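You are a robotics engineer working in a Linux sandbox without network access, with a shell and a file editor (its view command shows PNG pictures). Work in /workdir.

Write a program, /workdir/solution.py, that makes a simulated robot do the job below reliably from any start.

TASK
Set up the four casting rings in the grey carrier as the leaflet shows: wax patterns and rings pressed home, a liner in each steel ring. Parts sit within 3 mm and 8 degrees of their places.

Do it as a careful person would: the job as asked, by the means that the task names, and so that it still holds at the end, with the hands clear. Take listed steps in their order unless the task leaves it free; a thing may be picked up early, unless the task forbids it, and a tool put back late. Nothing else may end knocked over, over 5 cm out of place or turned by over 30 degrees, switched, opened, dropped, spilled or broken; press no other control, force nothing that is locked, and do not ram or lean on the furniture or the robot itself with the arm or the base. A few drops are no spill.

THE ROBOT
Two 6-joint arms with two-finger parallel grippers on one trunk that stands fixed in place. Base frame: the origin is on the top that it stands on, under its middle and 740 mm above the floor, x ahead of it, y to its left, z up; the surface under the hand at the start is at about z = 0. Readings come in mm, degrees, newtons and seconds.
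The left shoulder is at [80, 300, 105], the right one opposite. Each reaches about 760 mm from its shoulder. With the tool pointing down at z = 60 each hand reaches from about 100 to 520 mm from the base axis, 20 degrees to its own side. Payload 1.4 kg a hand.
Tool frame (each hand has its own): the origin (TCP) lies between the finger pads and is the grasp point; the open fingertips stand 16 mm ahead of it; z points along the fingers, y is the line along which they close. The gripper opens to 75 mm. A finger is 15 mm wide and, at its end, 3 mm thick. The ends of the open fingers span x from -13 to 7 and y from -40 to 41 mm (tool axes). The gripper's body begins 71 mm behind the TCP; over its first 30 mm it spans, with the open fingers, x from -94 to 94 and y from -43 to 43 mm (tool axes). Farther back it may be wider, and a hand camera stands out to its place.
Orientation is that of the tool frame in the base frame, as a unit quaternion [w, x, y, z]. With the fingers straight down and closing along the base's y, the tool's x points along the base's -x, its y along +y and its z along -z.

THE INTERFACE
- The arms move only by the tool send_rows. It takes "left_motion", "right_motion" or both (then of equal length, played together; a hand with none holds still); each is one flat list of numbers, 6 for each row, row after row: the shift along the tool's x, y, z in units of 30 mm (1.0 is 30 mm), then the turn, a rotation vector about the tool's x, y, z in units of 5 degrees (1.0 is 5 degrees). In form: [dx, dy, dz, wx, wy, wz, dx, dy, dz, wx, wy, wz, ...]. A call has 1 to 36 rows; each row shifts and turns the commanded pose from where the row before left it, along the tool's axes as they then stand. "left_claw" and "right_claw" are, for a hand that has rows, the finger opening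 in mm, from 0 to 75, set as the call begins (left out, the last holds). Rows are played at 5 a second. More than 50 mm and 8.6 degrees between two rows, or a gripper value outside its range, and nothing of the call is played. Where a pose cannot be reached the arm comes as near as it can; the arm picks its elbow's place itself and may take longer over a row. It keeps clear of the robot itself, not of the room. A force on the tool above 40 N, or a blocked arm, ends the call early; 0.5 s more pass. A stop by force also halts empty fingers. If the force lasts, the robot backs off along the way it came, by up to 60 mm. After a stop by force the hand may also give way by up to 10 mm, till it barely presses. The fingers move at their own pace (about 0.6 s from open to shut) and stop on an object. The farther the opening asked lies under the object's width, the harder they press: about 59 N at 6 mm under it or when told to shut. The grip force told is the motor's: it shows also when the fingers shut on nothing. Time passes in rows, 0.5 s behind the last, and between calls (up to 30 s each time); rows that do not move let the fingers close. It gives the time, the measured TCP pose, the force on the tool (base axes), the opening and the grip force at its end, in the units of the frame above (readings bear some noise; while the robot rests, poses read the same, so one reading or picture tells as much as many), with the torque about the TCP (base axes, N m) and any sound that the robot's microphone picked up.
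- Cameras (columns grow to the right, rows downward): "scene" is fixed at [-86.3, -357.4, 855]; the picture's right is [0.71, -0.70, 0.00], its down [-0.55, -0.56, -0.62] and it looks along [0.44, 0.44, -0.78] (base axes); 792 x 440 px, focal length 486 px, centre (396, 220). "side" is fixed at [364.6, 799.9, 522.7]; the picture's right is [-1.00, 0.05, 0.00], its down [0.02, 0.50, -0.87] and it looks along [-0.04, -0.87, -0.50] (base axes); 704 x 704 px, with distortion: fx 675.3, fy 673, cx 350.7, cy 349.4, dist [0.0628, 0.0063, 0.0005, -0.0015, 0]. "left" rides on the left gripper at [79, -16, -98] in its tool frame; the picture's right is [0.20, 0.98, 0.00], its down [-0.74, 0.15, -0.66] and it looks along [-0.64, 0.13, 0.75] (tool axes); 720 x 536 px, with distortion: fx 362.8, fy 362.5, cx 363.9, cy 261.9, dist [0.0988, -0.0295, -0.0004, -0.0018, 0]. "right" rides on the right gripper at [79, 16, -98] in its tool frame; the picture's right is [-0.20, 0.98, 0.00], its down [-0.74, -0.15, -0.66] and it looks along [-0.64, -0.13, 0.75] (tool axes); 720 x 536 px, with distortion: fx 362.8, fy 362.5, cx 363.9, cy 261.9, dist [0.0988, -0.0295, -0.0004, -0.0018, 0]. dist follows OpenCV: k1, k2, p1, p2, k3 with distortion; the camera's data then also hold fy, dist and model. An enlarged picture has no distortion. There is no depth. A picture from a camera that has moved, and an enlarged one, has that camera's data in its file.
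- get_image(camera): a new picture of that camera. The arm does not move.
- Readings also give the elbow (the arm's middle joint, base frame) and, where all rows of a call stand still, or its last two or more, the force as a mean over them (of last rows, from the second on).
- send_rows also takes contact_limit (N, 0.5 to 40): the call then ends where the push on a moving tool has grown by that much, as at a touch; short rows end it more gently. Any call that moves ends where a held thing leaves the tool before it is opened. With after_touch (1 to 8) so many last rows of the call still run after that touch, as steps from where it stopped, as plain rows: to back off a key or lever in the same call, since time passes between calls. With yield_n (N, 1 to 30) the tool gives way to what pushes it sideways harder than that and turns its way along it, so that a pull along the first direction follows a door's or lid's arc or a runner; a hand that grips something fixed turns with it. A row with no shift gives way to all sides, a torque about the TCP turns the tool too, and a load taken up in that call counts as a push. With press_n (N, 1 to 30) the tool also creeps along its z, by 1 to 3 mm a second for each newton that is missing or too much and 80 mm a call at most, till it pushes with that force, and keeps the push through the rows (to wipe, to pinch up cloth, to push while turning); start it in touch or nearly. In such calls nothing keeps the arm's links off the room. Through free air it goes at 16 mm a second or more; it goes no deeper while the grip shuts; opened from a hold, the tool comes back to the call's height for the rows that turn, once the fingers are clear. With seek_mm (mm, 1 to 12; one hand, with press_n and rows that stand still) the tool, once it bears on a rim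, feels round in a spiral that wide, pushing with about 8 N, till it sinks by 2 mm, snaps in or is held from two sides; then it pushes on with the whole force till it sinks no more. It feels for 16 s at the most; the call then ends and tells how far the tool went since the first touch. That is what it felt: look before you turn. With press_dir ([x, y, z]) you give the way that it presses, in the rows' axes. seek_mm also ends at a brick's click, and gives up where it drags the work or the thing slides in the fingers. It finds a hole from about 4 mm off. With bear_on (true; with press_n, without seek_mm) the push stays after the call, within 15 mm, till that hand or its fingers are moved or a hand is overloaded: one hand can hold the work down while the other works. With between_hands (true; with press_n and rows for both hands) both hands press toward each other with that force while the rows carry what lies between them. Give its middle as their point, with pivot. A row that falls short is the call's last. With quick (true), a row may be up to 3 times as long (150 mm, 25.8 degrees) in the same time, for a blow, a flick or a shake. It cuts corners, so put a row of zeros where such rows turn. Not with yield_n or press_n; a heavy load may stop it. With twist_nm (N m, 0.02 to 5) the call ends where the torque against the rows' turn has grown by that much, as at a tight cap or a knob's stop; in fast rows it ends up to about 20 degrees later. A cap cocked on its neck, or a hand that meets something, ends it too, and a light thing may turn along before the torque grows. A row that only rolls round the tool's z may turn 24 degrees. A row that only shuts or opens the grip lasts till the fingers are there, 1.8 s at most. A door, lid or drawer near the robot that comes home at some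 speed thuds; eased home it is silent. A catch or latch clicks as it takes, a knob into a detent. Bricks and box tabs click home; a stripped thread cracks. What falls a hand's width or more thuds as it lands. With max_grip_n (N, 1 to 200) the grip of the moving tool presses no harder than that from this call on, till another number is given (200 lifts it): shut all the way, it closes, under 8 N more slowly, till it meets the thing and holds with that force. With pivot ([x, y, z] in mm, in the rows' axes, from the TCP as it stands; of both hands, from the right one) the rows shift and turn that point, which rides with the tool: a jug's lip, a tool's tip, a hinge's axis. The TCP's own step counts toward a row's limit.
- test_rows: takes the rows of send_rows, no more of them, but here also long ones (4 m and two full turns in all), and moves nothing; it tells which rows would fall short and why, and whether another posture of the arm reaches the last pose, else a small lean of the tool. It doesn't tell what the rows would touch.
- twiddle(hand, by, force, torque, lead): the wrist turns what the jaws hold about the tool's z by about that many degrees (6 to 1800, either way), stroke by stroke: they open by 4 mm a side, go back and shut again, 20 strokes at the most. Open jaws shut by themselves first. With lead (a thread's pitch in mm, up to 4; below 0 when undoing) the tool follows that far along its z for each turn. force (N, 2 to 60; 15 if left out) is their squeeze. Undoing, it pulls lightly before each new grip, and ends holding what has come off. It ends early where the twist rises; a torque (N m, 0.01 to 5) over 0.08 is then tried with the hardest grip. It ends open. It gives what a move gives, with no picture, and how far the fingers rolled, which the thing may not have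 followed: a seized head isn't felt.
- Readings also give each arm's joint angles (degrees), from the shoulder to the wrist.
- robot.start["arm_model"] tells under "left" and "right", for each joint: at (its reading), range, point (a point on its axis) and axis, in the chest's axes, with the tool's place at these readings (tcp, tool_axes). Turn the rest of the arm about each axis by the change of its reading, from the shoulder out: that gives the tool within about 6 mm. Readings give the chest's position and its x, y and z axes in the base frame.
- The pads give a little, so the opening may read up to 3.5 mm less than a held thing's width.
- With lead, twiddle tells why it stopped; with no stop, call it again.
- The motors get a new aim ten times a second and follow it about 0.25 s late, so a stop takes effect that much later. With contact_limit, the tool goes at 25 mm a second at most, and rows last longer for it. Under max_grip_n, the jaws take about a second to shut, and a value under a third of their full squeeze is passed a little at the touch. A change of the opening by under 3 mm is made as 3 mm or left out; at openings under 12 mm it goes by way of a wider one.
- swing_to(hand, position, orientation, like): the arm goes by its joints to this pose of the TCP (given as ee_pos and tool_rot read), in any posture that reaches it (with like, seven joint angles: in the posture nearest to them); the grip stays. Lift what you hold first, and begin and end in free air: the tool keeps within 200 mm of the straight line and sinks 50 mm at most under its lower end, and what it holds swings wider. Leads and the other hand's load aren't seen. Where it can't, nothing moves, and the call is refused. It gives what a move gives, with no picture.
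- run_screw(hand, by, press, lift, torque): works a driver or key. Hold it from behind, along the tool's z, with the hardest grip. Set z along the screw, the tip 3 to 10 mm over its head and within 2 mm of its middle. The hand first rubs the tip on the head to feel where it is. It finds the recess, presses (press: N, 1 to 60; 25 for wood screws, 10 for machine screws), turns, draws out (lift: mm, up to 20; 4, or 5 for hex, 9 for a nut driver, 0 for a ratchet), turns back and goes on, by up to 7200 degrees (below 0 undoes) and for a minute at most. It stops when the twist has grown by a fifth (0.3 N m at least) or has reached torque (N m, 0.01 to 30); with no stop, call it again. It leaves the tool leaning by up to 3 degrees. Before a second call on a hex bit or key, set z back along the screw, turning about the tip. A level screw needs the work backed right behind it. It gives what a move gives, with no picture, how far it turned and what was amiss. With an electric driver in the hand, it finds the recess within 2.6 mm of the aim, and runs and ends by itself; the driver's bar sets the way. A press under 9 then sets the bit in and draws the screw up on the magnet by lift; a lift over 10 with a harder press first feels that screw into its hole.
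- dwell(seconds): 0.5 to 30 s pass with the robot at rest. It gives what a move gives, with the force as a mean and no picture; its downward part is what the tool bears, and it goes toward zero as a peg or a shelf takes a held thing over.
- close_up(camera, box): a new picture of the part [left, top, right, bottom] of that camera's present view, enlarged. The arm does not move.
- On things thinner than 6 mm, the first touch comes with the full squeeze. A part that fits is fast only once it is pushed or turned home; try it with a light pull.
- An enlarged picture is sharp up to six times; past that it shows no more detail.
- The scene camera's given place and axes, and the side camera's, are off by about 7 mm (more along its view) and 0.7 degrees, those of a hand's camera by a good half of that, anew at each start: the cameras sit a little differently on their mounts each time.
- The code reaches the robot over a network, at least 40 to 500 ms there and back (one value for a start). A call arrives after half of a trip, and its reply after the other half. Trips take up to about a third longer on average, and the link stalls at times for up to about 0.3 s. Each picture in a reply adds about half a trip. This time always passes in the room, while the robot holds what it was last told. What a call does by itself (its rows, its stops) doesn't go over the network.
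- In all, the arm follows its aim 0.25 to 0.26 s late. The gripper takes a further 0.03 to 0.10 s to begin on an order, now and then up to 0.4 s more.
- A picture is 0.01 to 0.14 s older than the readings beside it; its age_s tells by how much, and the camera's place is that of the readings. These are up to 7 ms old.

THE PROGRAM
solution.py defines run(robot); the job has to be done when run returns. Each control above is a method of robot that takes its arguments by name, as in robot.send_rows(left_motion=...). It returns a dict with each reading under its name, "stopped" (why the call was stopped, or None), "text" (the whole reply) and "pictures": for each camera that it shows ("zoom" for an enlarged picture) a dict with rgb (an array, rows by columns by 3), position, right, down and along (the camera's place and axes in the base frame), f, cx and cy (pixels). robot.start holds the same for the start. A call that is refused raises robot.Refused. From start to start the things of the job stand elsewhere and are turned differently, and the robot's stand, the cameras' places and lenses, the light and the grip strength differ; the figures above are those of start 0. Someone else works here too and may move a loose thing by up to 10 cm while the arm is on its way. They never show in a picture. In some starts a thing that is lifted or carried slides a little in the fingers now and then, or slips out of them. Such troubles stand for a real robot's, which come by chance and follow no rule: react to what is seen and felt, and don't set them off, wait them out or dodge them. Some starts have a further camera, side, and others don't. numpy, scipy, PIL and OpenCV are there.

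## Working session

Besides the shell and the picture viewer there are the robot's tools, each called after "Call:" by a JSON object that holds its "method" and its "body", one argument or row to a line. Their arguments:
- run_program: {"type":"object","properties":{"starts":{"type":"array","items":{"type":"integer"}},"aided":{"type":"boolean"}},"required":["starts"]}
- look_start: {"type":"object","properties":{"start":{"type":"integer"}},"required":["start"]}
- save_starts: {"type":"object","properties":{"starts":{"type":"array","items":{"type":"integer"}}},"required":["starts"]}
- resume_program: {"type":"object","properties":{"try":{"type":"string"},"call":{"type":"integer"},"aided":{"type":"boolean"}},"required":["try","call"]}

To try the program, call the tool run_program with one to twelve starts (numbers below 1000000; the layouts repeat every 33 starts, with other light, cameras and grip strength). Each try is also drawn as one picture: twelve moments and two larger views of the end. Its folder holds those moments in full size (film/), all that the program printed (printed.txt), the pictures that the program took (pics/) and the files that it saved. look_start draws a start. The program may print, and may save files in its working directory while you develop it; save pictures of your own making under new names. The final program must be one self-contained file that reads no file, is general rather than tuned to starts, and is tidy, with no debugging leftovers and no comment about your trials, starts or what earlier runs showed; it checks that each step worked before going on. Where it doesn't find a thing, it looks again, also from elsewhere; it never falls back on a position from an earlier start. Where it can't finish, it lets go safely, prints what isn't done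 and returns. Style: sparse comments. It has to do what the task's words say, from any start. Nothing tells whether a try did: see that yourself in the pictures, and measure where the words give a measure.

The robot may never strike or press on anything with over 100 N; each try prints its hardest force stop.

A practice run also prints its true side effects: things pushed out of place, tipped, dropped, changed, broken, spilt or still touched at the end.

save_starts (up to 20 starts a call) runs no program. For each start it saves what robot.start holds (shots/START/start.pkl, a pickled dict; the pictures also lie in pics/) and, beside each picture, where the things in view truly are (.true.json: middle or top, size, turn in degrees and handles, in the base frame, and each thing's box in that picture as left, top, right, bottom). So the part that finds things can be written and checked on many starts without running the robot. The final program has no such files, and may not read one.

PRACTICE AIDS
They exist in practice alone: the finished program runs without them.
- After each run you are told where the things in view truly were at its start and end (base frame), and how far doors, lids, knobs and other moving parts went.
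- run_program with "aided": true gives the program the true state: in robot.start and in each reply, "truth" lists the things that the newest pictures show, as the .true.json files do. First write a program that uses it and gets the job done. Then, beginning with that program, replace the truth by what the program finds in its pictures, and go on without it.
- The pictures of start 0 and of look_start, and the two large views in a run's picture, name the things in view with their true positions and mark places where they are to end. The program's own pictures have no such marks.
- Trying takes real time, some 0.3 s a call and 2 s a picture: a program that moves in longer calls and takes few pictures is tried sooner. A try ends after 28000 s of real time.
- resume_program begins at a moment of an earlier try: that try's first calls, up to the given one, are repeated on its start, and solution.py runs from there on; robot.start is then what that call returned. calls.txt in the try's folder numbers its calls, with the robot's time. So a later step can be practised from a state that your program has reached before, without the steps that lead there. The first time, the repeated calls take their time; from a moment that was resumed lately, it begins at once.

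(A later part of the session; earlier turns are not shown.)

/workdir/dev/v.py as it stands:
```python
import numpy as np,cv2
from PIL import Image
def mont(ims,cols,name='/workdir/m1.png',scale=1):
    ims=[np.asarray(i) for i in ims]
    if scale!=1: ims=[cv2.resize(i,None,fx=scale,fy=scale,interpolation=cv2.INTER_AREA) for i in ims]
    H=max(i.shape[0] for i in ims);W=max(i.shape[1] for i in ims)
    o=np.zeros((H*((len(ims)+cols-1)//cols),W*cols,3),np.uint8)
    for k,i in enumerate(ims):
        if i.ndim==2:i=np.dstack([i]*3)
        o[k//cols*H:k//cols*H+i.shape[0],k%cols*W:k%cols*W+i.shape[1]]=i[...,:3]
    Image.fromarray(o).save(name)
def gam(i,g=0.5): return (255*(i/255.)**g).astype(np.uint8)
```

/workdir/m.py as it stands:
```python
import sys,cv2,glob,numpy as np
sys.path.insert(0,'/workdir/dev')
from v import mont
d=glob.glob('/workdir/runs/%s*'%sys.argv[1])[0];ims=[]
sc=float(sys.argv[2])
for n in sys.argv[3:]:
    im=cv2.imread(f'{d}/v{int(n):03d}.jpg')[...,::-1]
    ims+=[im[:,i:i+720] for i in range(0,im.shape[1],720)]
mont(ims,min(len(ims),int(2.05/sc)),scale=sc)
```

```bash
cd /workdir; cat runs/028_start0/log.txt | cut -c1-190 | sed -n 1,330p
```

```text
[404] ===== green wax pattern t=0
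[410] #1 inspect share 0.84 [560.3 290.3   4. ] 87.52
[410] plan green wax pattern worth 15.0 left tilt 45 roll 0 True 9 0
[413] #2 pregrasp share 0.81
[418] grasp miss True [-0.6  0.1  0.   0.3 -1.5 -1.3] 0.61
[420] width 19.0 19.55
[427] set down 0.6
[438] #3 inspect share 0.82 [354.1 202.5   4.3] 86.09
[438] plan green wax pattern worth 20.0 right tilt 30 roll 0 False 9 0
[445] #4 pregrasp share 0.82
[451] grasp miss True [ 2.1  2.6 -1.2 -0.1  0.3  0.3] -0.03
[453] width 18.9 19.55
[455] fitting 15.0 tilt 56
[459] witness [-145.8   91.2  116.5] 0.59
[460] #5 anchor share 0.95 [ 1.7 -0.2 -0.6]
[461] #6 anchor share 0.94 [ 0.1  0.  -0.1]
[461] #7 held share 0.77 [-1.2  0.8  1.3  2.4 -1.   5.6]
[464] #8 anchor share 0.90 [ 0.9 -0.  -1.4]
[465] #9 anchor share 0.94 [ 0.3 -0.1  0.3]
[465] #10 held share 0.66 [ 0.2  0.2 -0.1  0.7  3.7  0.5]
[465] off hover [ 2.6 -3.4  1.8 -3.5 -1.6 -0.1]
[470] #11 anchor share 0.92 [ 0.9 -0.  -1. ]
[471] #12 anchor share 0.94 [ 0.6 -0.4  0.9]
[471] #13 held share 0.61 [ 0.1 -0.1 -0.1  0.2 -1.2 -0.1]
[471] off hover [ 0.8  0.5 -1.4  0.4 -0.4 -0. ]
[473] lowered -1.3 [-1.9 -0.4 -8.1]
[474] #14 anchor share 0.93 [-0.1 -0.4 -1. ]
[475] #15 anchor share 0.92 [-0.4 -1.2  1.4]
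[475] #16 held share 0.61 [-0.3 -0.1  0.3 -0.6 -2.3 -0.6]
[475] seen at [ 0.2 -0.9 -8.5] 2.3
[485] #17 anchor share 0.92 [-0.4  0.4 -0.5]
[485] #18 review share 0.77 [ 0.1 -0.5  1.8] 0.5
[490] touch -0.73 [-0.9  1.  -0.2]
[491]    force [0.6 0.4 7.9] [-1.6  0.5  1.1]
[493] !! send_rows None ['heard: snap']
[493]    force [ 1.  -0.3 14.2] [-1.6  0.3 -0.3]
[498] ===== yellow wax pattern t=139
[508] #19 inspect share 0.85 [417.2  54.5   6. ] 76.52
[508] plan yellow wax pattern worth 15.0 left tilt 15 roll 0 True 9 0
[511] #20 pregrasp share 0.70
[517] grasp miss True [-0.9 -1.7  0.1  0.6 -0.3 -0.5] 0.11
[519] width 21.1 21.86
[526] set down 0.26
[535] #21 inspect share 0.69 [230.6 139.1   5.3] 74.79
[535] plan yellow wax pattern worth 20.0 left tilt 15 roll 0 False 9 0
[538] #22 pregrasp share 0.66
[545] grasp miss True [ 0.2 -0.3 -0.9  0.4 -0.5 -1.1] 0.94
[547] width 21.0 21.86
[549] fitting 15.0 tilt 60
[553] witness [ -71.5 -124.1   89.8] 0.24
[554] #23 anchor share 0.94 [-0.8  0.5  0.4]
[555] #24 anchor share 0.95 [0.4 1.4 0.2]
[555] #25 held share 0.74 [ 0.4  0.9  0.1  2.2  2.3 -0.7]
[558] #26 anchor share 0.94 [ 0.3 -0.4 -0.2]
[559] #27 anchor share 0.95 [1.6 0.6 0.8]
[559] #28 held share 0.62 [-0.3  0.3  0.3 -0.2  0.9 -0.7]
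[559] off hover [-0.6 -3.5 -0.4 -1.6  0.2  0. ]
[563] #29 anchor share 0.93 [ 0.5 -0.6  0.3]
[564] #30 anchor share 0.95 [2.1 0.9 1.8]
[564] #31 held share 0.60 [ 0.5 -0.1 -0.2  0.1  0.8  0.3]
[564] off hover [-0.3 -1.4 -1.4 -1.5  1.   0. ]
[566] #32 anchor share 0.94 [ 0.3 -0.5 -0.2]
[567] #33 anchor share 0.94 [2.4 1.1 2.3]
[567] #34 held share 0.61 [-0.4 -0.1  0.   0.6  0.2  0.5]
[567] off hover [ 0.3  0.   0.4 -1.3  1.1  0. ]
[569] lowered 0.13 [-0.2 -0.8 -6.7]
[570] #35 anchor share 0.78 [-0.1 -1.3  0. ]
[571] #36 anchor share 0.93 [2.6 1.1 3. ]
[571] #37 held share 0.55 [ 0.3  0.   0.2  0.3 -2.1  0.3]
[571] seen at [ 1.1 -0.8 -7.3] 0.9
[579] #38 anchor share 0.91 [ 0.   0.5 -0.4]
[579] #39 review share 0.70 [-0.9  0.1  1.3] 1.14
[584] touch -0.89 [ 0.7 -0.5 -0.4]
[585]    force [0.4 0.1 6.3] [ 0.7 -0.3  1.2]
[587] !! send_rows None ['heard: snap']
[587]    force [-1.1  1.7 13.4] [ 0.9 -0.7 -0.5]
[592] ===== blue wax pattern t=273
[602] #40 inspect share 0.77 [446.3 288.4   7.1] 71.61
[602] plan blue wax pattern worth 4.9 left tilt 0 roll 0 True 9 0
[605] #41 pregrasp share 0.66
[609] grasp miss True [-0.5 -0.3 -0.2  0.3 -0.5 -2.1] 0.23
[611] width 21.8 24.32
[618] set down -0.35
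[627] #42 inspect share 0.71 [367.3 313.2   7.7] 72.73
[627] plan blue wax pattern worth 20.0 left tilt 15 roll 0 False 9 0
[632] #43 pregrasp share 0.63
[636] grasp miss True [ 0.1 -0.6 -0.4  0.5  0.2 -1.7] 0.41
[638] width 23.0 24.32
[640] fitting 15.0 tilt 57
[644] witness [  27.8 -197.5  131.3] 0.17
[645] #44 anchor share 0.93 [-0.6 -0.5  0.5]
[646] #45 anchor share 0.95 [-0.8  0.2  0.3]
[646] #46 held share 0.61 [ 0.5 -0.4 -1.9  0.  -2.9  2.4]
[649] #47 anchor share 0.94 [-0.5 -0.3 -0.1]
[650] #48 anchor share 0.94 [-0.5  0.2  0.7]
[650] #49 held share 0.61 [-0.1 -0.   0.1 -0.7  0.1 -0.7]
[650] off hover [ 1.9  2.7  3.9  0.3 -0.   0. ]
[654] #50 anchor share 0.92 [ 0.1 -0.3  0.2]
[655] #51 anchor share 0.92 [0.1 0.1 1.3]
[655] #52 held share 0.59 [ 0.1 -0.1 -0.   0.7 -0.5  0.9]
[655] off hover [ 0.3  0.2 -1.3 -0.9  1.3 -0. ]
[656] lowered -0.49 [-0.5  0.5 -7.3]
[657] #53 anchor share 0.93 [-0.1 -0.3  0.1]
[658] #54 anchor share 0.94 [0.3 0.3 1.6]
[658] #55 held share 0.62 [ 0.3  0.3  0.   0.  -0.3 -0.3]
[658] seen at [-0.3  0.5 -7.4] 1.36
[666] #56 anchor share 0.89 [-0.  -0.4 -0.5]
[666] #57 review share 0.63 [0.4 0.  1.2] 0.61
[672] touch -0.32 [ 0.9 -0.5  0.2]
[673]    force [0.9 0.1 7.4] [ 1.  -0.1  0.5]
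[675]    force [ 0.4 -1.1 14.2] [ 3.5 -2.4 -2.2]
[677]    force [-0.7  0.9 22.3] [ 3.9 -2.1 -1.8]
[679]    force [ 1.5 -2.  28.1] [ 2.  -0.5 -7.2]
[682] SETBACK blue wax pattern it did not go home
[684] ===== blue wax pattern t=416
[687] #58 anchor share 0.96 [-0.7 -0.4 -0.4]
[690] #59 anchor share 0.96 [-0.7 -1.  -0.6]
[690] #60 review share 0.56 [-0.3  0.2 -0.2] 5.91
[695] #61 anchor share 0.94 [-0.1 -0.1 -0.4]
[700] touch 0.13 [0.9 0.5 0.6]
[701]    force [2.  0.8 8.5] [ 2.6 -0.3  0.8]
[703] !! send_rows None ['heard: snap']
[703]    force [ 0.4  1.  17.8] [ 0.7 -0.4  0.9]
[708] ===== small steel ring t=455
[714] #62 inspect share 0.86 [ 193.9 -114.1   16.8] 89.8
[714] plan small steel ring worth 20.0 right tilt 38 roll 0 False 9 0
[717] #63 pregrasp share 0.65
[722] grasp miss True [-0.2 -0.8 -0.1 -0.3 -0.1 -0.6] 0.21
[724] width 33.0 34.0
[727] #64 held share 0.75 [-1.3 -0.1  1.8 -0.1  0.7 -0.2]
[727] fitting 14.21 tilt 52
[733] witness [152.7  97.1 141.7] 0.42
[734] #65 anchor share 0.94 [-1.1  0.3 -1.5]
[735] #66 anchor share 0.93 [-0.6  0.2 -0.5]
[735] #67 held share 0.72 [ 0.6  0.2 -0.9 -2.7  0.2  2.2]
[740] #68 anchor share 0.85 [-1.9  1.7 -0.8]
[741] #69 anchor share 0.93 [-1.1  0.8 -0.8]
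[741] #70 held share 0.66 [ 0.2  0.2 -0.2  0.   0.2  0.4]
[741] off hover [-1.2 -1.9 -1.9  0.6  0.4 -0. ]
[745] #71 anchor share 0.63 [-0.2  0.1 -0.6]
[746] #72 anchor share 0.94 [-1.5  1.5 -1. ]
[746] #73 held share 0.49 [-0.2 -0.1  0.3 -0.4 -0.3 -0.1]
[746] off hover [-1.8  0.7 -1.3 -0.  -0.1 -0. ]
[748] #74 anchor share 0.55 [2.1 2.9 5. ]
[749] #75 anchor share 0.92 [-1.8  1.9 -1.1]
[749] #76 held share 0.58 [-0.6 -0.2  1.  -0.1 -0.4 -0.2]
[749] off hover [-1.7 -2.3 -5.7  2.1 -0.5 -0. ]
[754] #77 anchor share 0.60 [ 1.4  1.5 -0.2]
[755] #78 anchor share 0.87 [-2.1  2.5 -1.2]
[755] #79 held share 0.62 [ 0.2  0.  -0.2  0.2  0.2 -0.1]
[755] off hover [ 0.3  1.9  6.1 -0.4 -1.7 -0. ]
[760] #80 anchor share 0.93 [-0.5  1.  -1.1]
[761] #81 anchor share 0.89 [-2.5  3.  -1.4]
[761] #82 held share 0.51 [ 0.3  0.3 -0.7 -0.3 -0.5 -0.3]
[761] off hover [ 1.   0.4  1.4  0.2  0.1 -0. ]
[766] lowered -1.15 [-0.7 -1.2 -6.2]
[767] #83 anchor share 0.89 [-0.6  0.6 -0.9]
[768] #84 anchor share 0.86 [-2.6  3.3 -1.4]
[768] #85 held share 0.52 [ 0.3  0.  -0.2  0.8  1.   1. ]
[768] seen at [ 0.2 -0.2 -5.9] 0.52
[780] #86 anchor share 0.91 [-0.2  1.3 -0.5]
[780] #87 review share 0.74 [-0.7  0.5  1.7] 1.62
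[785] touch 0.21 [ 0.3 -0.7  0.7]
[786]    force [ 1.  -1.8  9.4] [-0.2 -1.2  2.1]
[788] !! send_rows None ['heard: snap']
[788]    force [ 0.6 -1.4 17.9] [ 0.  -1.2  0.7]
[792] #88 anchor share 0.90 [ 0.4  1.2 -0.7]
[792] #89 review share 0.76 [-1.1  0.8  0.9] 1.66
[794] ===== green silicone ring t=590
[802] #90 inspect share 0.85 [395.4 -82.6  20.8] 90.57
[802] plan green silicone ring worth 15.8 right tilt 34 roll 0 False 9 0
[805] #91 pregrasp share 0.72
[808] grasp miss True [-0.1  0.5  1.2 -0.1  0.2  0.4] -0.91
[810] width 30.9 40.0
[813] #92 held share 0.59 [-2.8 -0.3  2.7 -0.  -0.1  0.1]
[813] fitting 13.9 tilt 57
[817] witness [-55.3 152.6 105.8] 0.62
[818] #93 anchor share 0.92 [-0.1  0.5  0.1]
[819] #94 anchor share 0.89 [-0.9 -1.   0.2]
[819] #95 held share 0.57 [ 1.5  0.9 -1.6 -3.2  0.   2.4]
[824] #96 anchor share 0.92 [-1.2  0.7 -0.9]
[825] #97 anchor share 0.85 [-1.  -1.6  0.7]
[825] #98 held share 0.65 [-0.1 -0.6 -0.3  0.1  0.1 -0. ]
[825] off hover [ 0.2  0.3  2.4 -0.2 -0.1 -0. ]
[832] #99 anchor share 0.90 [-0.4  0.  -0.9]
[833] #100 anchor share 0.82 [-0.8 -4.   0.3]
[833] #101 held share 0.59 [-0.1  0.   0.   0.5  0.1 -0.3]
[833] off hover [ 0.6  0.8 -2.  -0.5 -0.5 -0. ]
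[835] #102 anchor share 0.94 [-0.2  0.5 -1.1]
[836] #103 anchor share 0.84 [-0.8 -4.3  0.5]
[836] #104 held share 0.62 [-0.1 -0.   0.2  0.6 -0.1 -0.5]
[836] off hover [-0.2  0.3 -1.4 -0.1  0.  -0. ]
[839] lowered 0.58 [-1.4 -0.2 -4.4]
[840] #105 anchor share 0.93 [-1.1  0.6 -1. ]
[841] #106 anchor share 0.82 [-1.4 -2.9  2.5]
[841] #107 held share 0.68 [ 0.2  0.2 -0.5 -0.1 -0.4 -0.2]
[841] seen at [ 0.  -0.7 -4. ] 0.8
[853] #108 anchor share 0.81 [-0.4 -1.2  0.1]
[853] #109 review share 0.54 [0.6 0.3 0.1] 4.4
[860] touch -0.31 [0.6 0.2 0.2]
[861]    force [-1.2 -1.8  2.2] [-0.1 -4.9 -7.6]
[863]    force [-0.2  1.1  5. ] [  5.3  -5.5 -17.7]
[865]    force [ 0.8  0.2 13.2] [  5.3  -5.9 -18.2]
[867]    force [-0.1  0.8 20.6] [  6.3  -5.9 -19.6]
[871] #110 anchor share 0.89 [-1.3 -0.9 -0.7]
[871] #111 review share 0.67 [ 0.3  1.4 -1.4] 6.04
[871] SETBACK green silicone ring it did not go home
[873] ===== yellow silicone ring t=738
[879] #112 inspect share 0.97 [ 218.3 -226.5   27.5] 0.28
[879] plan yellow silicone ring worth 17.0 right tilt 15 roll 0 False 9 0
[882] #113 pregrasp share 0.53
[886] grasp miss True [-0.  -0.6 -0.3 -0.1  0.3 -1.7] 0.26
[888] width 32.3 45.0
[891] #114 held share 0.76 [-1.7 -0.2  0.2  0.3 -0.   0.6]
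[891] fitting 15.0 tilt 15
[895] witness [-105.9  204.   153.8] 0.37
[896] #115 anchor share 0.92 [ 0.8  0.3 -0.7]
[897] #116 anchor share 0.89 [ 0.9  0.1 -0.4]
[897] #117 held share 0.71 [ 0.9  0.4 -1.5  0.9  0.3  0.6]
[902] #118 anchor share 0.94 [ 1.4 -0.1 -0.4]
[903] #119 anchor share 0.93 [ 1.7  0.1 -0.1]
[903] #120 held share 0.72 [ 0.2 -0.2  0.  -0.7 -0.3  0.1]
[903] off hover [-2.5 -0.6 -1.5  0.1  0.5 -0. ]
[905] #121 anchor share 0.94 [ 1.2 -0.2 -0.5]
[906] #122 anchor share 0.90 [2.2 0.2 0.2]
[906] #123 held share 0.76 [ 0.1  0.  -0.2  0.  -0.  -0. ]
[906] off hover [ 0.   0.2  1.1  0.6 -0.1 -0. ]
[907] lowered 0.31 [-0.2 -0.6 -4.7]
[908] #124 anchor share 0.94 [ 1.  -0.4 -0.5]
[909] #125 anchor share 0.88 [ 2.5 -0.1  0.5]
[909] #126 held share 0.72 [ 0.  -0.1  0.1  0.   0.2  0. ]
[909] seen at [-0.1 -0.6 -4.8] 0.48
[919] #127 anchor share 0.90 [ 0.   0.8 -0.3]
[919] #128 review share 0.75 [-0.4 -0.5  1.5] 1.08
[927] touch -0.12 [ 0.  -0.9  0.4]
[928]    force [ 0.6 -0.9  8.2] [0.7 0.4 1.7]
[930]    force [-0.9  0.7 14.3] [-0.1 -0.1  0.9]
[932] !! send_rows None ['heard: snap']
[932]    force [-0.5  1.3 23.1] [ 0.1  0.3 -0.7]
[936] #129 anchor share 0.92 [-0.1  0.4 -0.1]
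[936] #130 review share 0.80 [-0.5 -0.5  0.2] 1.08
[938] ===== large steel ring t=851
[948] #131 inspect share 0.64 [ 415.6 -266.4   25.8] 0.63
[948] plan large steel ring worth 17.0 right tilt 15 roll 0 False 9 0
[951] #132 pregrasp share 0.69
[955] grasp miss True [ 0.8 -0.1  2.   1.5  0.2  2.5] -2.17
[957] width 49.4 50.0
[960] #133 held share 0.77 [-0.8 -0.  -0.7  0.3 -0.2 -0.1]
[960] fitting 15.0 tilt 15
[964] witness [-98.5 238.2 174.1] 0.03
[965] #134 anchor share 0.91 [ 0.4 -0.1 -0.1]
[966] #135 anchor share 0.86 [ 0.7 -0.1 -0.1]
[966] #136 held share 0.85 [ 0.1  0.7 -0.5  0.9  0.2 -1.1]
[971] #137 anchor share 0.81 [ 0.3 -0.2 -0.4]
[972] #138 anchor share 0.86 [ 1.3 -0.1  0.2]
[972] #139 held share 0.69 [ 0.1 -0.6  0.3 -1.1 -0.3  0.3]
[972] off hover [-0.8  1.5  0.6  1.  -0.1 -0. ]
[975] #140 anchor share 0.83 [ 1.1 -0.3 -0.4]
[976] #141 anchor share 0.89 [ 2.  -0.2  0.6]
[976] #142 held share 0.72 [ 0.1  0.1 -0.2 -0.   0.  -0. ]
[976] off hover [-0.6  0.4  0.1  0.7 -0.3 -0. ]
[977] lowered -2.2 [-0.8 -0.8 -7.2]
[978] #143 anchor share 0.77 [ 0.5 -0.8 -0.2]
[979] #144 anchor share 0.61 [ 2.6 -1.5  3.2]
[979] #145 held share 0.73 [ 0.1 -0.1  0.2  0.   0.4 -0. ]
[979] seen at [-0.4 -0.6 -7.5] 0.76
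[989] #146 anchor share 0.90 [ 0.2  0.1 -0.6]
[989] #147 review share 0.71 [-0.4 -0.7  1.7] 0.73
[993] touch -0.18 [-1.1 -0.2  0.3]
[994]    force [-0.2 -0.7  7.4] [-0.8 -0.2  2.1]
[996]    force [-0.2 -1.4 14. ] [-1.2  0.3  1.5]
[998] !! send_rows None ['heard: snap']
[998]    force [-1.8 -0.8 22.6] [-0.5 -0.5 -0.5]
[1002] #148 anchor share 0.91 [ 1.  -0.1 -0.8]
[1002] #149 review share 0.72 [-0.5 -0.4  0.6] 0.76
[1004] ===== green silicone ring t=962
[1007] #150 anchor share 0.55 [-0.2 -0.3 -4.4]
[1010] #151 anchor share 0.83 [-0.6 -0.5 -0.5]
[1010] #152 review share 0.49 [-1.2  0.6 -2.5] 7.11
[1013] #153 anchor share 0.84 [ 0.5 -1.3 -0.4]
[1026] touch 2.36 [-4.   2.1  2.9]
[1027]    force [-4.2 -3.5  7. ] [-11.1  -2.9   1.4]
[1029]    force [-5.2 -2.5 13.6] [-14.6  -2.6  -1.9]
[1031]    force [-3.2  1.6 21.9] [-15.7  -2.3  -1.5]
[1033]    force [-1.6  2.9 26.7] [-17.8  -3.3  -7.1]
[1034] !! send_rows stopped in row 6 (right hand): the held thing left the tool; the commanded pose is now the measured one []
[1034] short ["right joints allow a turn about the tool's z of: [30.0, -210.0]", 'stopped in row 6 (right hand): the held thing left the tool; the commanded pose is now the measured one'] [ 
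[1036] SETBACK green silicone ring stopped in row 6 (right hand): the held thing left the tool; the commanded pose is now the measured one
[1038] ===== green silicone ring t=1040
[1041] #154 anchor share 0.49 [-2.9 -3.3  2.7]
[1044] #155 anchor share 0.88 [ 0.9 -1.3 -0.3]
[1044] #156 review share 0.42 [-1.2 -0.4  1.1] 6.35
[1044] #157 review share 0.52 [3.  3.7 8.1] 22.98
[1044] SETBACK green silicone ring it does not stand in its place
[1046] ===== green silicone ring t=1056
[1054] #158 inspect share 0.82 [224.1 -20.3  47.5] 22.86
[1054] plan green silicone ring worth 18.2 left tilt 0 roll 0 False 9 0
[1061] #159 pregrasp share 0.68
[1070] grasp miss True [-0.7 -2.1  0.6  0.9  0.7  6.5] -0.61
[1072] width 39.9 40.0
[1075] #160 held share 0.42 [-0.7  0.5  2.9 -1.2  0.6  0.4]
[1075] fitting 15.0 tilt 21
[1079] witness [  50.  -181.1  133.2] 0.57
[1080] #161 anchor share 0.90 [-0.6 -1.4 -0.1]
[1081] #162 anchor share 0.90 [-0.7  0.5  0.3]
[1081] #163 held share 0.70 [  2.2   0.9  -1.5 -11.   -6.6   0.8]
[1086] #164 anchor share 0.93 [-0.3 -0.8 -0.6]
[1087] #165 anchor share 0.93 [-0.2  0.6  0.6]
[1087] #166 held share 0.76 [ 1.9 -1.2  1.1 -3.1 -4.9  1. ]
[1087] off hover [-0.9  0.7 -0.4 -4.2  4.   0. ]
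[1098] #167 anchor share 0.93 [-0.4 -1.1 -0.5]
[1099] #168 anchor share 0.91 [1.  0.9 1.6]
[1099] #169 held share 0.71 [ 0.  -0.1 -0.1  0.1 -0.  -0. ]
[1099] off hover [ 1.2 -0.8  0.5 -0.4 -0.1  0. ]
[1102] #170 anchor share 0.94 [-0.6 -1.  -0.4]
[1103] #171 anchor share 0.92 [1.3 0.9 1.9]
[1103] #172 held share 0.72 [-0. -0. -0.  0. -0. -0.]
[1103] off hover [ 0.5 -0.6  0.5 -0.2  0.1  0. ]
[1104] lowered 0.29 [-0.2  1.1 -4.7]
[1105] #173 anchor share 0.92 [-0.3 -0.1 -0.5]
[1106] #174 anchor share 0.92 [1.5 1.4 2.1]
[1106] #175 held share 0.72 [-0.2  0.1  0.7 -0.1  0.4  0. ]
[1106] seen at [-0.4  0.1 -5.3] 0.94
[1118] #176 anchor share 0.88 [ 1.   0.3 -1. ]
[1118] #177 review share 0.75 [-0.5  0.6  1.7] 1.05
[1122] touch 0.48 [0.  0.2 1. ]
[1123]    force [-0.9  0.6  8.3] [ 1.1 -0.4  2.4]
[1125]    force [-0.5  0.2 15.3] [ 1.  -0.4  1.5]
[1127] !! send_rows None ['heard: snap']
[1127]    force [-0.7  0.3 23.3] [ 0.5 -0.7 -0.9]
```

```bash
cd /workdir; cat runs/028_start0/log.txt | cut -c1-150 | sed -n 331,470p
```

```text
[1131] #178 anchor share 0.92 [ 0.3  0.  -0.5]
[1131] #179 review share 0.74 [-0.7  0.7  0.5] 1.24
[1133] ===== small ring liner t=1202
[1139] #180 inspect share 0.80 [421.2 -12.3  26. ] 0.77
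[1139] plan small ring liner worth 17.0 right tilt 15 roll 0 False 9 0
[1142] #181 pregrasp share 0.95
[1147] grasp miss True [-2.2  2.4  0.3 -0.  -0.6  3.2] 0.25
[1149] width 27.4 29.4
[1152] #182 held share 0.85 [-1.  -0.1  1.2 -0.7 -0.2  0.5]
[1152] fitting 15.0 tilt 15
[1158] witness [-32.9 177.3 146. ] 0.48
[1159] #183 anchor share 0.75 [-0.3  0.1  0. ]
[1160] #184 anchor share 0.73 [-0.7 -1.1  0.8]
[1160] #185 held share 0.78 [ 1.   0.3 -1.3  0.7  0.1  3. ]
[1163] #186 anchor share 0.78 [-0.8  0.4  0.7]
[1164] #187 anchor share 0.74 [-0.8 -0.3  2.2]
[1164] #188 held share 0.83 [-0.2 -0.1  0.4 -0.6  0.1 -2.7]
[1164] off hover [-1.5  0.8 -1.3 -0.1  0.3 -0. ]
[1168] #189 anchor share 0.76 [0.4 0.3 0.3]
[1169] #190 anchor share 0.71 [-0.5 -0.6  2.5]
[1169] #191 held share 0.74 [-0.   0.2  0.4 -0.5  0.3 -2.1]
[1169] off hover [-1.1  1.   0.3 -0.  -0.1 -0. ]
[1178] #192 anchor share 0.74 [0.3 0.1 0.2]
[1179] #193 anchor share 0.70 [-0.1 -1.2  2.8]
[1179] #194 held share 0.79 [ 0.1 -0.1 -0.5 -1.2 -0.3 -4. ]
[1179] off hover [ 1.2  0.7  2.7  0.  -0.7 -0. ]
[1187] #195 anchor share 0.74 [-0.6  0.6  0.8]
[1188] #196 anchor share 0.69 [ 0.1 -1.2  3.6]
[1188] #197 held share 0.74 [ 0.2 -0.1 -0.2 -0.4  0.3 -1.9]
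[1188] off hover [-0.1 -1.  -1.1 -0.6 -0.1 -0. ]
[1197] #198 anchor share 0.75 [-0.1  0.5  0.7]
[1198] #199 anchor share 0.77 [-0.  -1.4  3.7]
[1198] #200 held share 0.73 [-0.  -0.1  0.  -0.2 -0.1 -0.2]
[1198] off hover [-1.5  0.5 -1.2  0.   0.  -0. ]
[1205] lowered -1.17 [-0.9 -0.7 -6.2]
[1206] #201 anchor share 0.75 [-0.5  0.3  0.7]
[1207] #202 anchor share 0.73 [-0.2 -1.5  4.2]
[1207] #203 held share 0.78 [ 0.  -0.  -0.  -0.   0.1 -0.2]
[1207] seen at [-0.5 -0.6 -6.1] 0.93
[1210] #204 anchor share 0.78 [-1.  -0.1  1.3]
[1211] #205 anchor share 0.77 [-0.2 -1.   4.7]
[1211] #206 held share 0.83 [ 0.2  0.5 -0.3 -0.5 -1.   0.3]
[1211] seen at [ -0.8   1.2 -36.5] 0.85
[1219] #207 anchor share 0.76 [-1.2  0.6  1. ]
[1219] lined 80 [-0.  -0.1]
[1219] #208 review share 0.84 [-0.3  0.7 -0.5] 0.05
[1221] ===== large ring liner t=1319
[1229] #209 inspect share 0.95 [ 421.5 -180.4   24.8] 0.18
[1229] plan large ring liner worth 17.0 right tilt 15 roll 0 False 9 0
[1232] #210 pregrasp share 0.96
[1235] grasp miss True [ 1.1  0.   1.6 -0.1 -0.   0. ] -1.8
[1237] width 44.7 45.4
[1240] #211 held share 0.86 [-0.8 -0.   0.5  0.1 -0.1  0.1]
[1240] fitting 15.0 tilt 15
[1244] witness [-84.7 208.5  82.6] 0.28
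[1245] #212 anchor share 0.73 [ 0.2 -0.6  0.6]
[1246] #213 anchor share 0.70 [ 1.5 -2.9 -0.2]
[1246] #214 held share 0.48 [ 0.5  0.2 -1.1 -0.1 -0.7 -0.9]
[1249] #215 anchor share 0.71 [ 0.3 -0.6 -0.4]
[1250] #216 anchor share 0.81 [ 1.5 -2.4  0.3]
[1250] #217 held share 0.68 [-0.5 -0.2  1.2 -0.1  0.9  0.1]
[1250] off hover [-0.9  0.7  0.  -0.2  0.9 -0. ]
[1257] #218 anchor share 0.74 [ 0.5 -0.8  0.6]
[1258] #219 anchor share 0.82 [ 2.3 -2.1  0.9]
[1258] #220 held share 0.65 [ 0.1  0.  -0.2 -0.1 -0.   0. ]
[1258] off hover [-0.4  0.2 -1.7  0.1  0.8 -0. ]
[1261] lowered -0.01 [ 1.8  2.  -5. ]
[1262] #221 anchor share 0.64 [ 0.4 -0.5 -0.1]
[1263] #222 anchor share 0.76 [1.6 0.2 2.2]
[1263] #223 held share 0.74 [-3.1 -0.1 -0.1  0.5  8.4  1.6]
[1263] seen at [-0.9 -1.2 -2.8] 9.12
[1266] #224 anchor share 0.71 [ 0.9 -1.  -0.3]
[1267] #225 anchor share 0.69 [ 2.3 -0.2  1.3]
[1267] #226 held share 0.64 [-9.9 -0.1 -8.6 -0.4 18.4 -0.3]
[1267] seen at [-1.4 -1.1 -6.6] 16.1
[1270] #227 anchor share 0.64 [1.  0.4 8.3]
[1271] #228 anchor share 0.81 [ 3.2 -0.4  1.1]
[1271] #229 held share 0.46 [ 1.4  0.5 -2.1  0.2 -3.1 -0.2]
[1271] off hover [-3.8 -0.2 -9.6 -0.6 14.  -0. ]
[1282] #230 anchor share 0.74 [0.3 1.7 0.8]
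[1283] #231 anchor share 0.70 [3.7 0.2 1.3]
[1283] #232 held share 0.70 [-0.5 -0.4  1.  -0.2 -2.   0.2]
[1283] off hover [ 3.  -0.9  8.8  0.8 -2.4 -0. ]
[1291] #233 anchor share 0.71 [0.6 1.9 1.1]
[1292] #234 anchor share 0.75 [3.9 0.8 1.5]
[1292] #235 held share 0.71 [-0.5  1.  -0.1 -0.4 -0.   0.3]
[1292] off hover [-0.1  1.4 -1.6  0.3  0.3 -0. ]
[1301] #236 anchor share 0.74 [1.1 1.3 1.9]
[1302] #237 anchor share 0.75 [4.3 0.8 1.3]
[1302] #238 held share 0.63 [ 0.5 -0.7 -0.8 -0.5 -0.4  0.4]
[1302] off hover [-1.3  0.6 -2.2  0.6 -0.  -0. ]
[1309] #239 anchor share 0.71 [1.1 1.9 1.5]
[1310] #240 anchor share 0.75 [4.5 1.  1.2]
[1310] #241 held share 0.66 [-0.4  0.5  0.6  0.2  0.2 -0.4]
[1310] off hover [ 0.2 -0.5 -1.3 -1.   0.1 -0. ]
[1312] lowered -0.08 [-0.8 -0.5 -5.1]
[1313] #242 anchor share 0.69 [0.6 2.3 0.7]
[1314] #243 anchor share 0.75 [4.4 1.3 1.1]
[1314] #244 held share 0.67 [-3.  -0.2 -2.9  0.3  0.6 -0.3]
[1314] seen at [ 0.1 -1.  -0.2] 2.14
[1317] #245 anchor share 0.70 [1.3 1.4 1.1]
[1318] #246 anchor share 0.80 [4.6 0.9 1. ]
[1318] #247 held share 0.65 [ 0.3 -0.4 -1.  -0.6 -0.8  0.5]
[1318] off hover [-0.4  0.2  0.2 -0.9  1.3 -0. ]
[1321] lowered -1.03 [-1.1 -0.3 -6. ]
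[1322] #248 anchor share 0.72 [1.  1.4 0.7]
[1323] #249 anchor share 0.79 [4.4 1.3 0.9]
[1323] #250 held share 0.70 [-3.6  0.6 -1.8  1.   4.1 -0.8]
[1323] seen at [-1.6 -1.6 -1.9] 7.2
[1326] #251 anchor share 0.70 [0.9 1.6 1.1]
[1327] #252 anchor share 0.83 [4.6 1.2 0.8]
[1327] #253 held share 0.56 [-0.7 -0.7  0.8 -0.2 -0.2  0.2]
[1327] off hover [-0.8 -0.6 -1.7 -2.5  7.3 -0. ]
[1337] #254 anchor share 0.74 [0.5 1.3 0.6]
[1338] #255 anchor share 0.71 [4.7 1.6 0.6]
[1338] #256 held share 0.70 [-1.2 -0.   1.1  0.   1.9 -0. ]
[1338] off hover [ 0.8  0.3  1.5 -0.8  1.5 -0. ]
[1347] #257 anchor share 0.73 [0.5 1.2 0.6]
[1348] #258 anchor share 0.76 [4.8 1.8 0.3]
[1348] #259 held share 0.63 [ 0.1 -0.4 -0.2 -0.3 -0.4  0.4]
[1348] off hover [-0.4 -0.3  0.8 -0.3  1.3 -0. ]
[1351] lowered 1.04 [ 0.5  0.4 -4. ]
[1352] #260 anchor share 0.72 [0.3 1.4 0.7]
[1353] #261 anchor share 0.69 [4.3 4.2 1.2]
[1353] #262 held share 0.51 [-4.2  0.4  9.2 -0.2 16.7  0. ]
[1353] seen at [-3.  -2.8 -5.9] 18.69
[1356] #263 anchor share 0.71 [1.5 1.4 1. ]
[1357] #264 anchor share 0.71 [ 5.1  2.  -0.1]
[1357] #265 held share 0.76 [-1.3  0.   1.   0.5 -0.3 -0.2]
[1357] off hover [-0.5  0.1  1.6 -1.7 18.5 -0. ]
[1363] #266 anchor share 0.82 [0.2 1.7 1.6]
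[1364] #267 anchor share 0.72 [4.9 3.  0.1]
[1364] #268 held share 0.65 [-0.5 -0.1  0.2 -0.4  1.2  0.1]
[1364] off hover [ 0.1 -0.9 -2.3  0.5  1.3 -0. ]
[1369] #269 anchor share 0.85 [-0.1  1.8  1.2]
[1370] #270 anchor share 0.73 [ 5.1  2.5 -0.3]
[1370] #271 held share 0.67 [-0.2  0.8 -0.1  0.8  0.2 -1. ]
[1370] off hover [ 0.1 -0.4  0.5 -0.2  1.  -0. ]
[1372] lowered 0.48 [-0.6  0.1 -4.5]
[1373] #272 anchor share 0.87 [-0.8  2.3  1.5]
```

```bash
cd /workdir; python3 m.py 028_start0 1.0 220 223; python3 -c "import mujoco" 2>&1 | tail -1; grep -n -i -A12 '"large ring liner"' shots/0/pics/*.true.json | head -40
```

```text
shots/0/pics/000_left.true.json:1:{"time_s": 0.0, "things": [{"name": "ring carrier", "centre": [255.0, 19.0, 7.0], "size": [150.0, 146.0, 14.0], "yaw": -95.0, "tilt": 0, "foot_top_z": [0.0, 14.0]}, {"name": "red sprue base", "centre": [139.0, 183.0, 11.0], "size": [43.0, 43.0, 22.0], "yaw": 15.0, "tilt": 0, "foot_top_z": [0.0, 22.0]}, {"name": "small ring liner", "centre": [411.0, -13.0, 25.0], "size": [29.0, 29.0, 50.0], "yaw": -34.0, "tilt": 0, "foot_top_z": [0.0, 50.0]}, {"name": "green sprue base", "centre": [348.0, 161.0, 11.0], "size": [49.0, 49.0, 22.0], "yaw": -32.0, "tilt": 0, "foot_top_z": [0.0, 22.0], "box": [77, -23, 166, -1]}, {"name": "yellow sprue base", "centre": [270.0, 302.0, 11.0], "size": [54.0, 54.0, 22.0], "yaw": 79.0, "tilt": 0, "foot_top_z": [0.0, 22.0]}, {"name": "blue sprue base", "centre": [249.0, 145.0, 11.0], "size": [59.0, 59.0, 22.0], "yaw": -90.0, "tilt": 0, "foot_top_z": [0.0, 22.0]}, {"name": "large ring liner", "centre": [410.0, -181.0, 25.0], "size": [45.0, 45.0, 50.0], "yaw": -113.0, "tilt": 0, "foot_top_z": [0.0, 50.0]}, {"name": "red wax pattern", "centre": [361.0, 310.0, 4.0], "size": [9.0, 10.0, 36.0], "yaw":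 -158.0, "tilt": 87, "foot_top_z": [-2.0, 10.0], "box": [399, 35, 466, 80]}, {"name": "small steel ring", "centre": [183.0, -115.0, 17.0], "size": [34.0, 34.0, 54.0], "yaw": -75.0, "tilt": 90, "foot_top_z": [0.0, 34.0]}, {"name": "green wax pattern", "centre": [554.0, 286.0, 4.0], "size": [20.0, 10.0, 36.0], "yaw": 41.0, "tilt": 87, "foot_top_z": [-3.0, 11.0], "box": [305, 283, 347, 308]}, {"name": "green silicone ring", "centre": [385.0, -84.0, 20.0], "size": [40.0, 40.0, 54.0], "yaw": 52.0, "tilt": 90, "foot_top_z": [0.0, 40.0]}, {"name": "yellow wax pattern", "centre": [409.0, 51.0, 6.0], "size": [21.0, 22.0, 36.0], "yaw": -55.0, "tilt": 77, "foot_top_z": [-12.0, 24.0]}, {"name": "yellow silicone ring", "centre": [207.0, -226.0, 27.0], "size": [45.0, 45.0, 54.0], "yaw": -127.0, "tilt": 0, "foot_top_z": [0.0, 54.0]}, {"name": "blue wax pattern", "centre": [440.0, 285.0, 7.0], "size": [28.0, 26.0, 36.0], "yaw": 82.0, "tilt": 72, "foot_top_z": [-16.0, 30.0], "box": [332, 152, 370, 212]}, {"name": "large steel ring", "centre": [403.0, -268.0, 27.0], "size": [50.0, 50.0, 54.0], "yaw": -160.0, "tilt": 0, "foot_top_z": [0.0, 54.0]}, {"name": "green post", "centre": [442.0, -338.0, 53.0], "size": [14.0, 26.0, 94.0], "yaw": -90.0, "tilt": 0, "foot_top_z": [6.0, 100.0]}]}
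--
shots/0/pics/000_right.true.json:1:{"time_s": 0.0, "things": [{"name": "ring carrier", "centre": [255.0, 19.0, 7.0], "size": [150.0, 146.0, 14.0], "yaw": -95.0, "tilt": 0, "foot_top_z": [0.0, 14.0]}, {"name": "red sprue base", "centre": [139.0, 183.0, 11.0], "size": [43.0, 43.0, 22.0], "yaw": 15.0, "tilt": 0, "foot_top_z": [0.0, 22.0]}, {"name": "small ring liner", "centre": [411.0, -13.0, 25.0], "size": [29.0, 29.0, 50.0], "yaw": -34.0, "tilt": 0, "foot_top_z": [0.0, 50.0]}, {"name": "green sprue base", "centre": [348.0, 161.0, 11.0], "size": [49.0, 49.0, 22.0], "yaw": -32.0, "tilt": 0, "foot_top_z": [0.0, 22.0]}, {"name": "yellow sprue base", "centre": [270.0, 302.0, 11.0], "size": [54.0, 54.0, 22.0], "yaw": 79.0, "tilt": 0, "foot_top_z": [0.0, 22.0]}, {"name": "blue sprue base", "centre": [249.0, 145.0, 11.0], "size": [59.0, 59.0, 22.0], "yaw": -90.0, "tilt": 0, "foot_top_z": [0.0, 22.0]}, {"name": "large ring liner", "centre": [410.0, -181.0, 25.0], "size": [45.0, 45.0, 50.0], "yaw": -113.0, "tilt": 0, "foot_top_z": [0.0, 50.0], "box": [508, 29, 658, 166]}, {"name": "red wax pattern", "centre": [361.0, 310.0, 4.0], "size": [9.0, 10.0, 36.0], "yaw": -158.0, "tilt": 87, "foot_top_z": [-2.0, 10.0]}, {"name": "small steel ring", "centre": [183.0, -115.0, 17.0], "size": [34.0, 34.0, 54.0], "yaw": -75.0, "tilt": 90, "foot_top_z": [0.0, 34.0]}, {"name": "green wax pattern", "centre": [554.0, 286.0, 4.0], "size": [20.0, 10.0, 36.0], "yaw": 41.0, "tilt": 87, "foot_top_z": [-3.0, 11.0]}, {"name": "green silicone ring", "centre": [385.0, -84.0, 20.0], "size": [40.0, 40.0, 54.0], "yaw": 52.0, "tilt": 90, "foot_top_z": [0.0, 40.0], "box": [717, -9, 744, 40]}, {"name": "yellow wax pattern", "centre": [409.0, 51.0, 6.0], "size": [21.0, 22.0, 36.0], "yaw": -55.0, "tilt": 77, "foot_top_z":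 [-12.0, 24.0]}, {"name": "yellow silicone ring", "centre": [207.0, -226.0, 27.0], "size": [45.0, 45.0, 54.0], "yaw": -127.0, "tilt": 0, "foot_top_z": [0.0, 54.0]}, {"name": "blue wax pattern", "centre": [440.0, 285.0, 7.0], "size": [28.0, 26.0, 36.0], "yaw": 82.0, "tilt": 72, "foot_top_z": [-16.0, 30.0]}, {"name": "large steel ring", "centre": [403.0, -268.0, 27.0], "size": [50.0, 50.0, 54.0], "yaw": -160.0, "tilt": 0, "foot_top_z": [0.0, 54.0], "box": [352, 60, 459, 199]}, {"name": "green post", "centre": [442.0, -338.0, 53.0], "size": [14.0, 26.0, 94.0], "yaw": -90.0, "tilt": 0, "foot_top_z": [6.0, 100.0], "box": [268, 196, 312, 314]}]}
--
shots/0/pics/000_scene.true.json:1:{"time_s": 0.0, "things": [{"name": "ring carrier", "centre": [255.0, 19.0, 7.0], "size": [150.0, 146.0, 14.0], "yaw": -95.0, "tilt": 0, "foot_top_z": [0.0, 14.0], "box": [342, 242, 441, 331]}, {"name": "red sprue base", "centre": [139.0, 183.0, 11.0], "size": [43.0, 43.0, 22.0], "yaw": 15.0, "tilt": 0, "foot_top_z": [0.0, 22.0], "box": [284, 259, 306, 281]}, {"name": "small ring liner", "centre": [411.0, -13.0, 25.0], "size": [29.0, 29.0, 50.0], "yaw": -34.0, "tilt": 0, "foot_top_z": [0.0, 50.0], "box": [447, 231, 463, 256]}, {"name": "green sprue base", "centre": [348.0, 161.0, 11.0], "size": [49.0, 49.0, 22.0], "yaw": -32.0, "tilt": 0, "foot_top_z": [0.0, 22.0], "box": [365, 208, 387, 230]}, {"name": "yellow sprue base", "centre": [270.0, 302.0, 11.0], "size": [54.0, 54.0, 22.0], "yaw": 79.0, "tilt": 0, "foot_top_z": [0.0, 22.0], "box": [296, 193, 321, 216]}, {"name": "blue sprue base", "centre": [249.0, 145.0, 11.0], "size": [59.0, 59.0, 22.0], "yaw": -90.0, "tilt": 0, "foot_top_z": [0.0, 22.0], "box": [333, 236, 362, 263]}, {"name": "large ring liner", "centre": [410.0, -181.0, 25.0], "size":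 [45.0, 45.0, 50.0], "yaw": -113.0, "tilt": 0, "foot_top_z": [0.0, 50.0], "box": [507, 277, 523, 301]}, {"name": "red wax pattern", "centre": [361.0, 310.0, 4.0], "size": [9.0, 10.0, 36.0], "yaw": -158.0, "tilt": 87, "foot_top_z": [-2.0, 10.0], "box": [332, 177, 342, 188]}, {"name": "small steel ring", "centre": [183.0, -115.0, 17.0], "size": [34.0, 34.0, 54.0], "yaw": -75.0, "tilt": 90, "foot_top_z": [0.0, 34.0], "box": [399, 333, 429, 370]}, {"name": "green wax pattern", "centre": [554.0, 286.0, 4.0], "size": [20.0, 10.0, 36.0], "yaw": 41.0, "tilt": 87, "foot_top_z": [-3.0, 11.0], "box": [395, 144, 409, 151]}, {"name": "green silicone ring", "centre": [385.0, -84.0, 20.0], "size": [40.0, 40.0, 54.0], "yaw": 52.0, "tilt": 90, "foot_top_z": [0.0, 40.0], "box": [458, 261, 490, 284]}, {"name": "yellow wax pattern", "centre": [409.0, 51.0, 6.0], "size": [21.0, 22.0, 36.0], "yaw": -55.0, "tilt": 77, "foot_top_z": [-12.0, 24.0], "box": [427, 223, 438, 240]}, {"name": "yellow silicone ring", "centre": [207.0, -226.0, 27.0], "size": [45.0, 45.0, 54.0], "yaw": -127.0, "tilt": 0, "foot_top_z": [0.0, 54.0], "box": [457, 365, 486, 402]}, {"name": "blue wax pattern", "centre": [440.0, 285.0, 7.0], "size": [28.0, 26.0, 36.0], "yaw": 82.0, "tilt": 72, "foot_top_z": [-16.0, 30.0], "box": [364, 162, 376, 176]}, {"name": "large steel ring", "centre": [403.0, -268.0, 27.0], "size": [50.0, 50.0, 54.0], "yaw": -160.0, "tilt": 0, "foot_top_z": [0.0, 54.0], "box": [547, 310, 575, 328]}, {"name": "green post", "centre": [442.0, -338.0, 53.0], "size": [14.0, 26.0, 94.0], "yaw": -90.0, "tilt": 0, "foot_top_z": [6.0, 100.0], "box": [597, 325, 616, 343]}]}
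--
shots/0/pics/000_side.true.json:1:{"time_s": 0.0, "things": [{"name": "ring carrier", "centre": [255.0, 19.0, 7.0], "size": [150.0, 146.0, 14.0], "yaw": -95.0, "tilt": 0, "foot_top_z": [0.0, 14.0], "box": [353, 353, 465, 420]}, {"name": "red sprue base", "centre": [139.0, 183.0, 11.0], "size": [43.0, 43.0, 22.0], "yaw": 15.0, "tilt": 0, "foot_top_z": [0.0, 22.0], "box": [503, 439, 542, 473]}, {"name": "small ring liner", "centre": [411.0, -13.0, 25.0], "size": [29.0, 29.0, 50.0], "yaw": -34.0, "tilt": 0, "foot_top_z": [0.0, 50.0], "box": [283, 345, 307, 385]}, {"name": "green sprue base", "centre": [348.0, 161.0, 11.0], "size": [49.0, 49.0, 22.0], "yaw": -32.0, "tilt": 0, "foot_top_z": [0.0, 22.0], "box": [324, 433, 365, 469]}, {"name": "yellow sprue base", "centre": [270.0, 302.0, 11.0], "size": [54.0, 54.0, 22.0], "yaw": 79.0, "tilt": 0, "foot_top_z": [0.0, 22.0], "box": [401, 510, 454, 561]}, {"name": "blue sprue base", "centre": [249.0, 145.0, 11.0], "size": [59.0, 59.0, 22.0], "yaw": -90.0, "tilt": 0, "foot_top_z": [0.0, 22.0], "box": [400, 420, 449, 460]}, {"name": "large ring liner", "centre": [410.0, -181.0, 25.0], "size": [45.0, 45.0, 50.0], "yaw": -113.0, "tilt": 0, "foot_top_z": [0.0, 50.0], "box": [283, 291, 313, 331]}, {"name": "red wax pattern", "centre": [361.0, 310.0, 4.0], "size": [9.0, 10.0, 36.0], "yaw": -158.0, "tilt": 87, "foot_top_z": [-2.0, 10.0], "box": [331, 535, 342, 563]}, {"name": "small steel ring", "centre": [183.0, -115.0, 17.0], "size": [34.0, 34.0, 54.0], "yaw": -75.0, "tilt": 90, "foot_top_z": [0.0, 34.0], "box": [423, 317, 464, 344]}, {"name": "green wax pattern", "centre": [554.0, 286.0, 4.0], "size": [20.0, 10.0, 36.0], "yaw": 41.0, "tilt": 87, "foot_top_z": [-3.0, 11.0], "box": [131, 525, 160, 551]}, {"name": "green silicone ring",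 "centre": [385.0, -84.0, 20.0], "size": [40.0, 40.0, 54.0], "yaw": 52.0, "tilt": 90, "foot_top_z": [0.0, 40.0], "box": [295, 325, 335, 360]}, {"name": "yellow wax pattern", "centre": [409.0, 51.0, 6.0], "size": [21.0, 22.0, 36.0], "yaw": -55.0, "tilt": 77, "foot_top_z": [-12.0, 24.0], "box": [300, 400, 309, 404]}, {"name": "yellow silicone ring", "centre": [207.0, -226.0, 27.0], "size": [45.0, 45.0, 54.0], "yaw": -127.0, "tilt": 0, "foot_top_z": [0.0, 54.0], "box": [405, 274, 433, 314]}, {"name": "blue wax pattern", "centre": [440.0, 285.0, 7.0], "size": [28.0, 26.0, 36.0], "yaw": 82.0, "tilt": 72, "foot_top_z": [-16.0, 30.0], "box": [242, 516, 279, 544]}, {"name": "large steel ring", "centre": [403.0, -268.0, 27.0], "size": [50.0, 50.0, 54.0], "yaw": -160.0, "tilt": 0, "foot_top_z": [0.0, 54.0], "box": [288, 267, 318, 305]}, {"name": "green post", "centre": [442.0, -338.0, 53.0], "size": [14.0, 26.0, 94.0], "yaw": -90.0, "tilt": 0, "foot_top_z": [6.0, 100.0], "box": [273, 243, 288, 274]}]}
```

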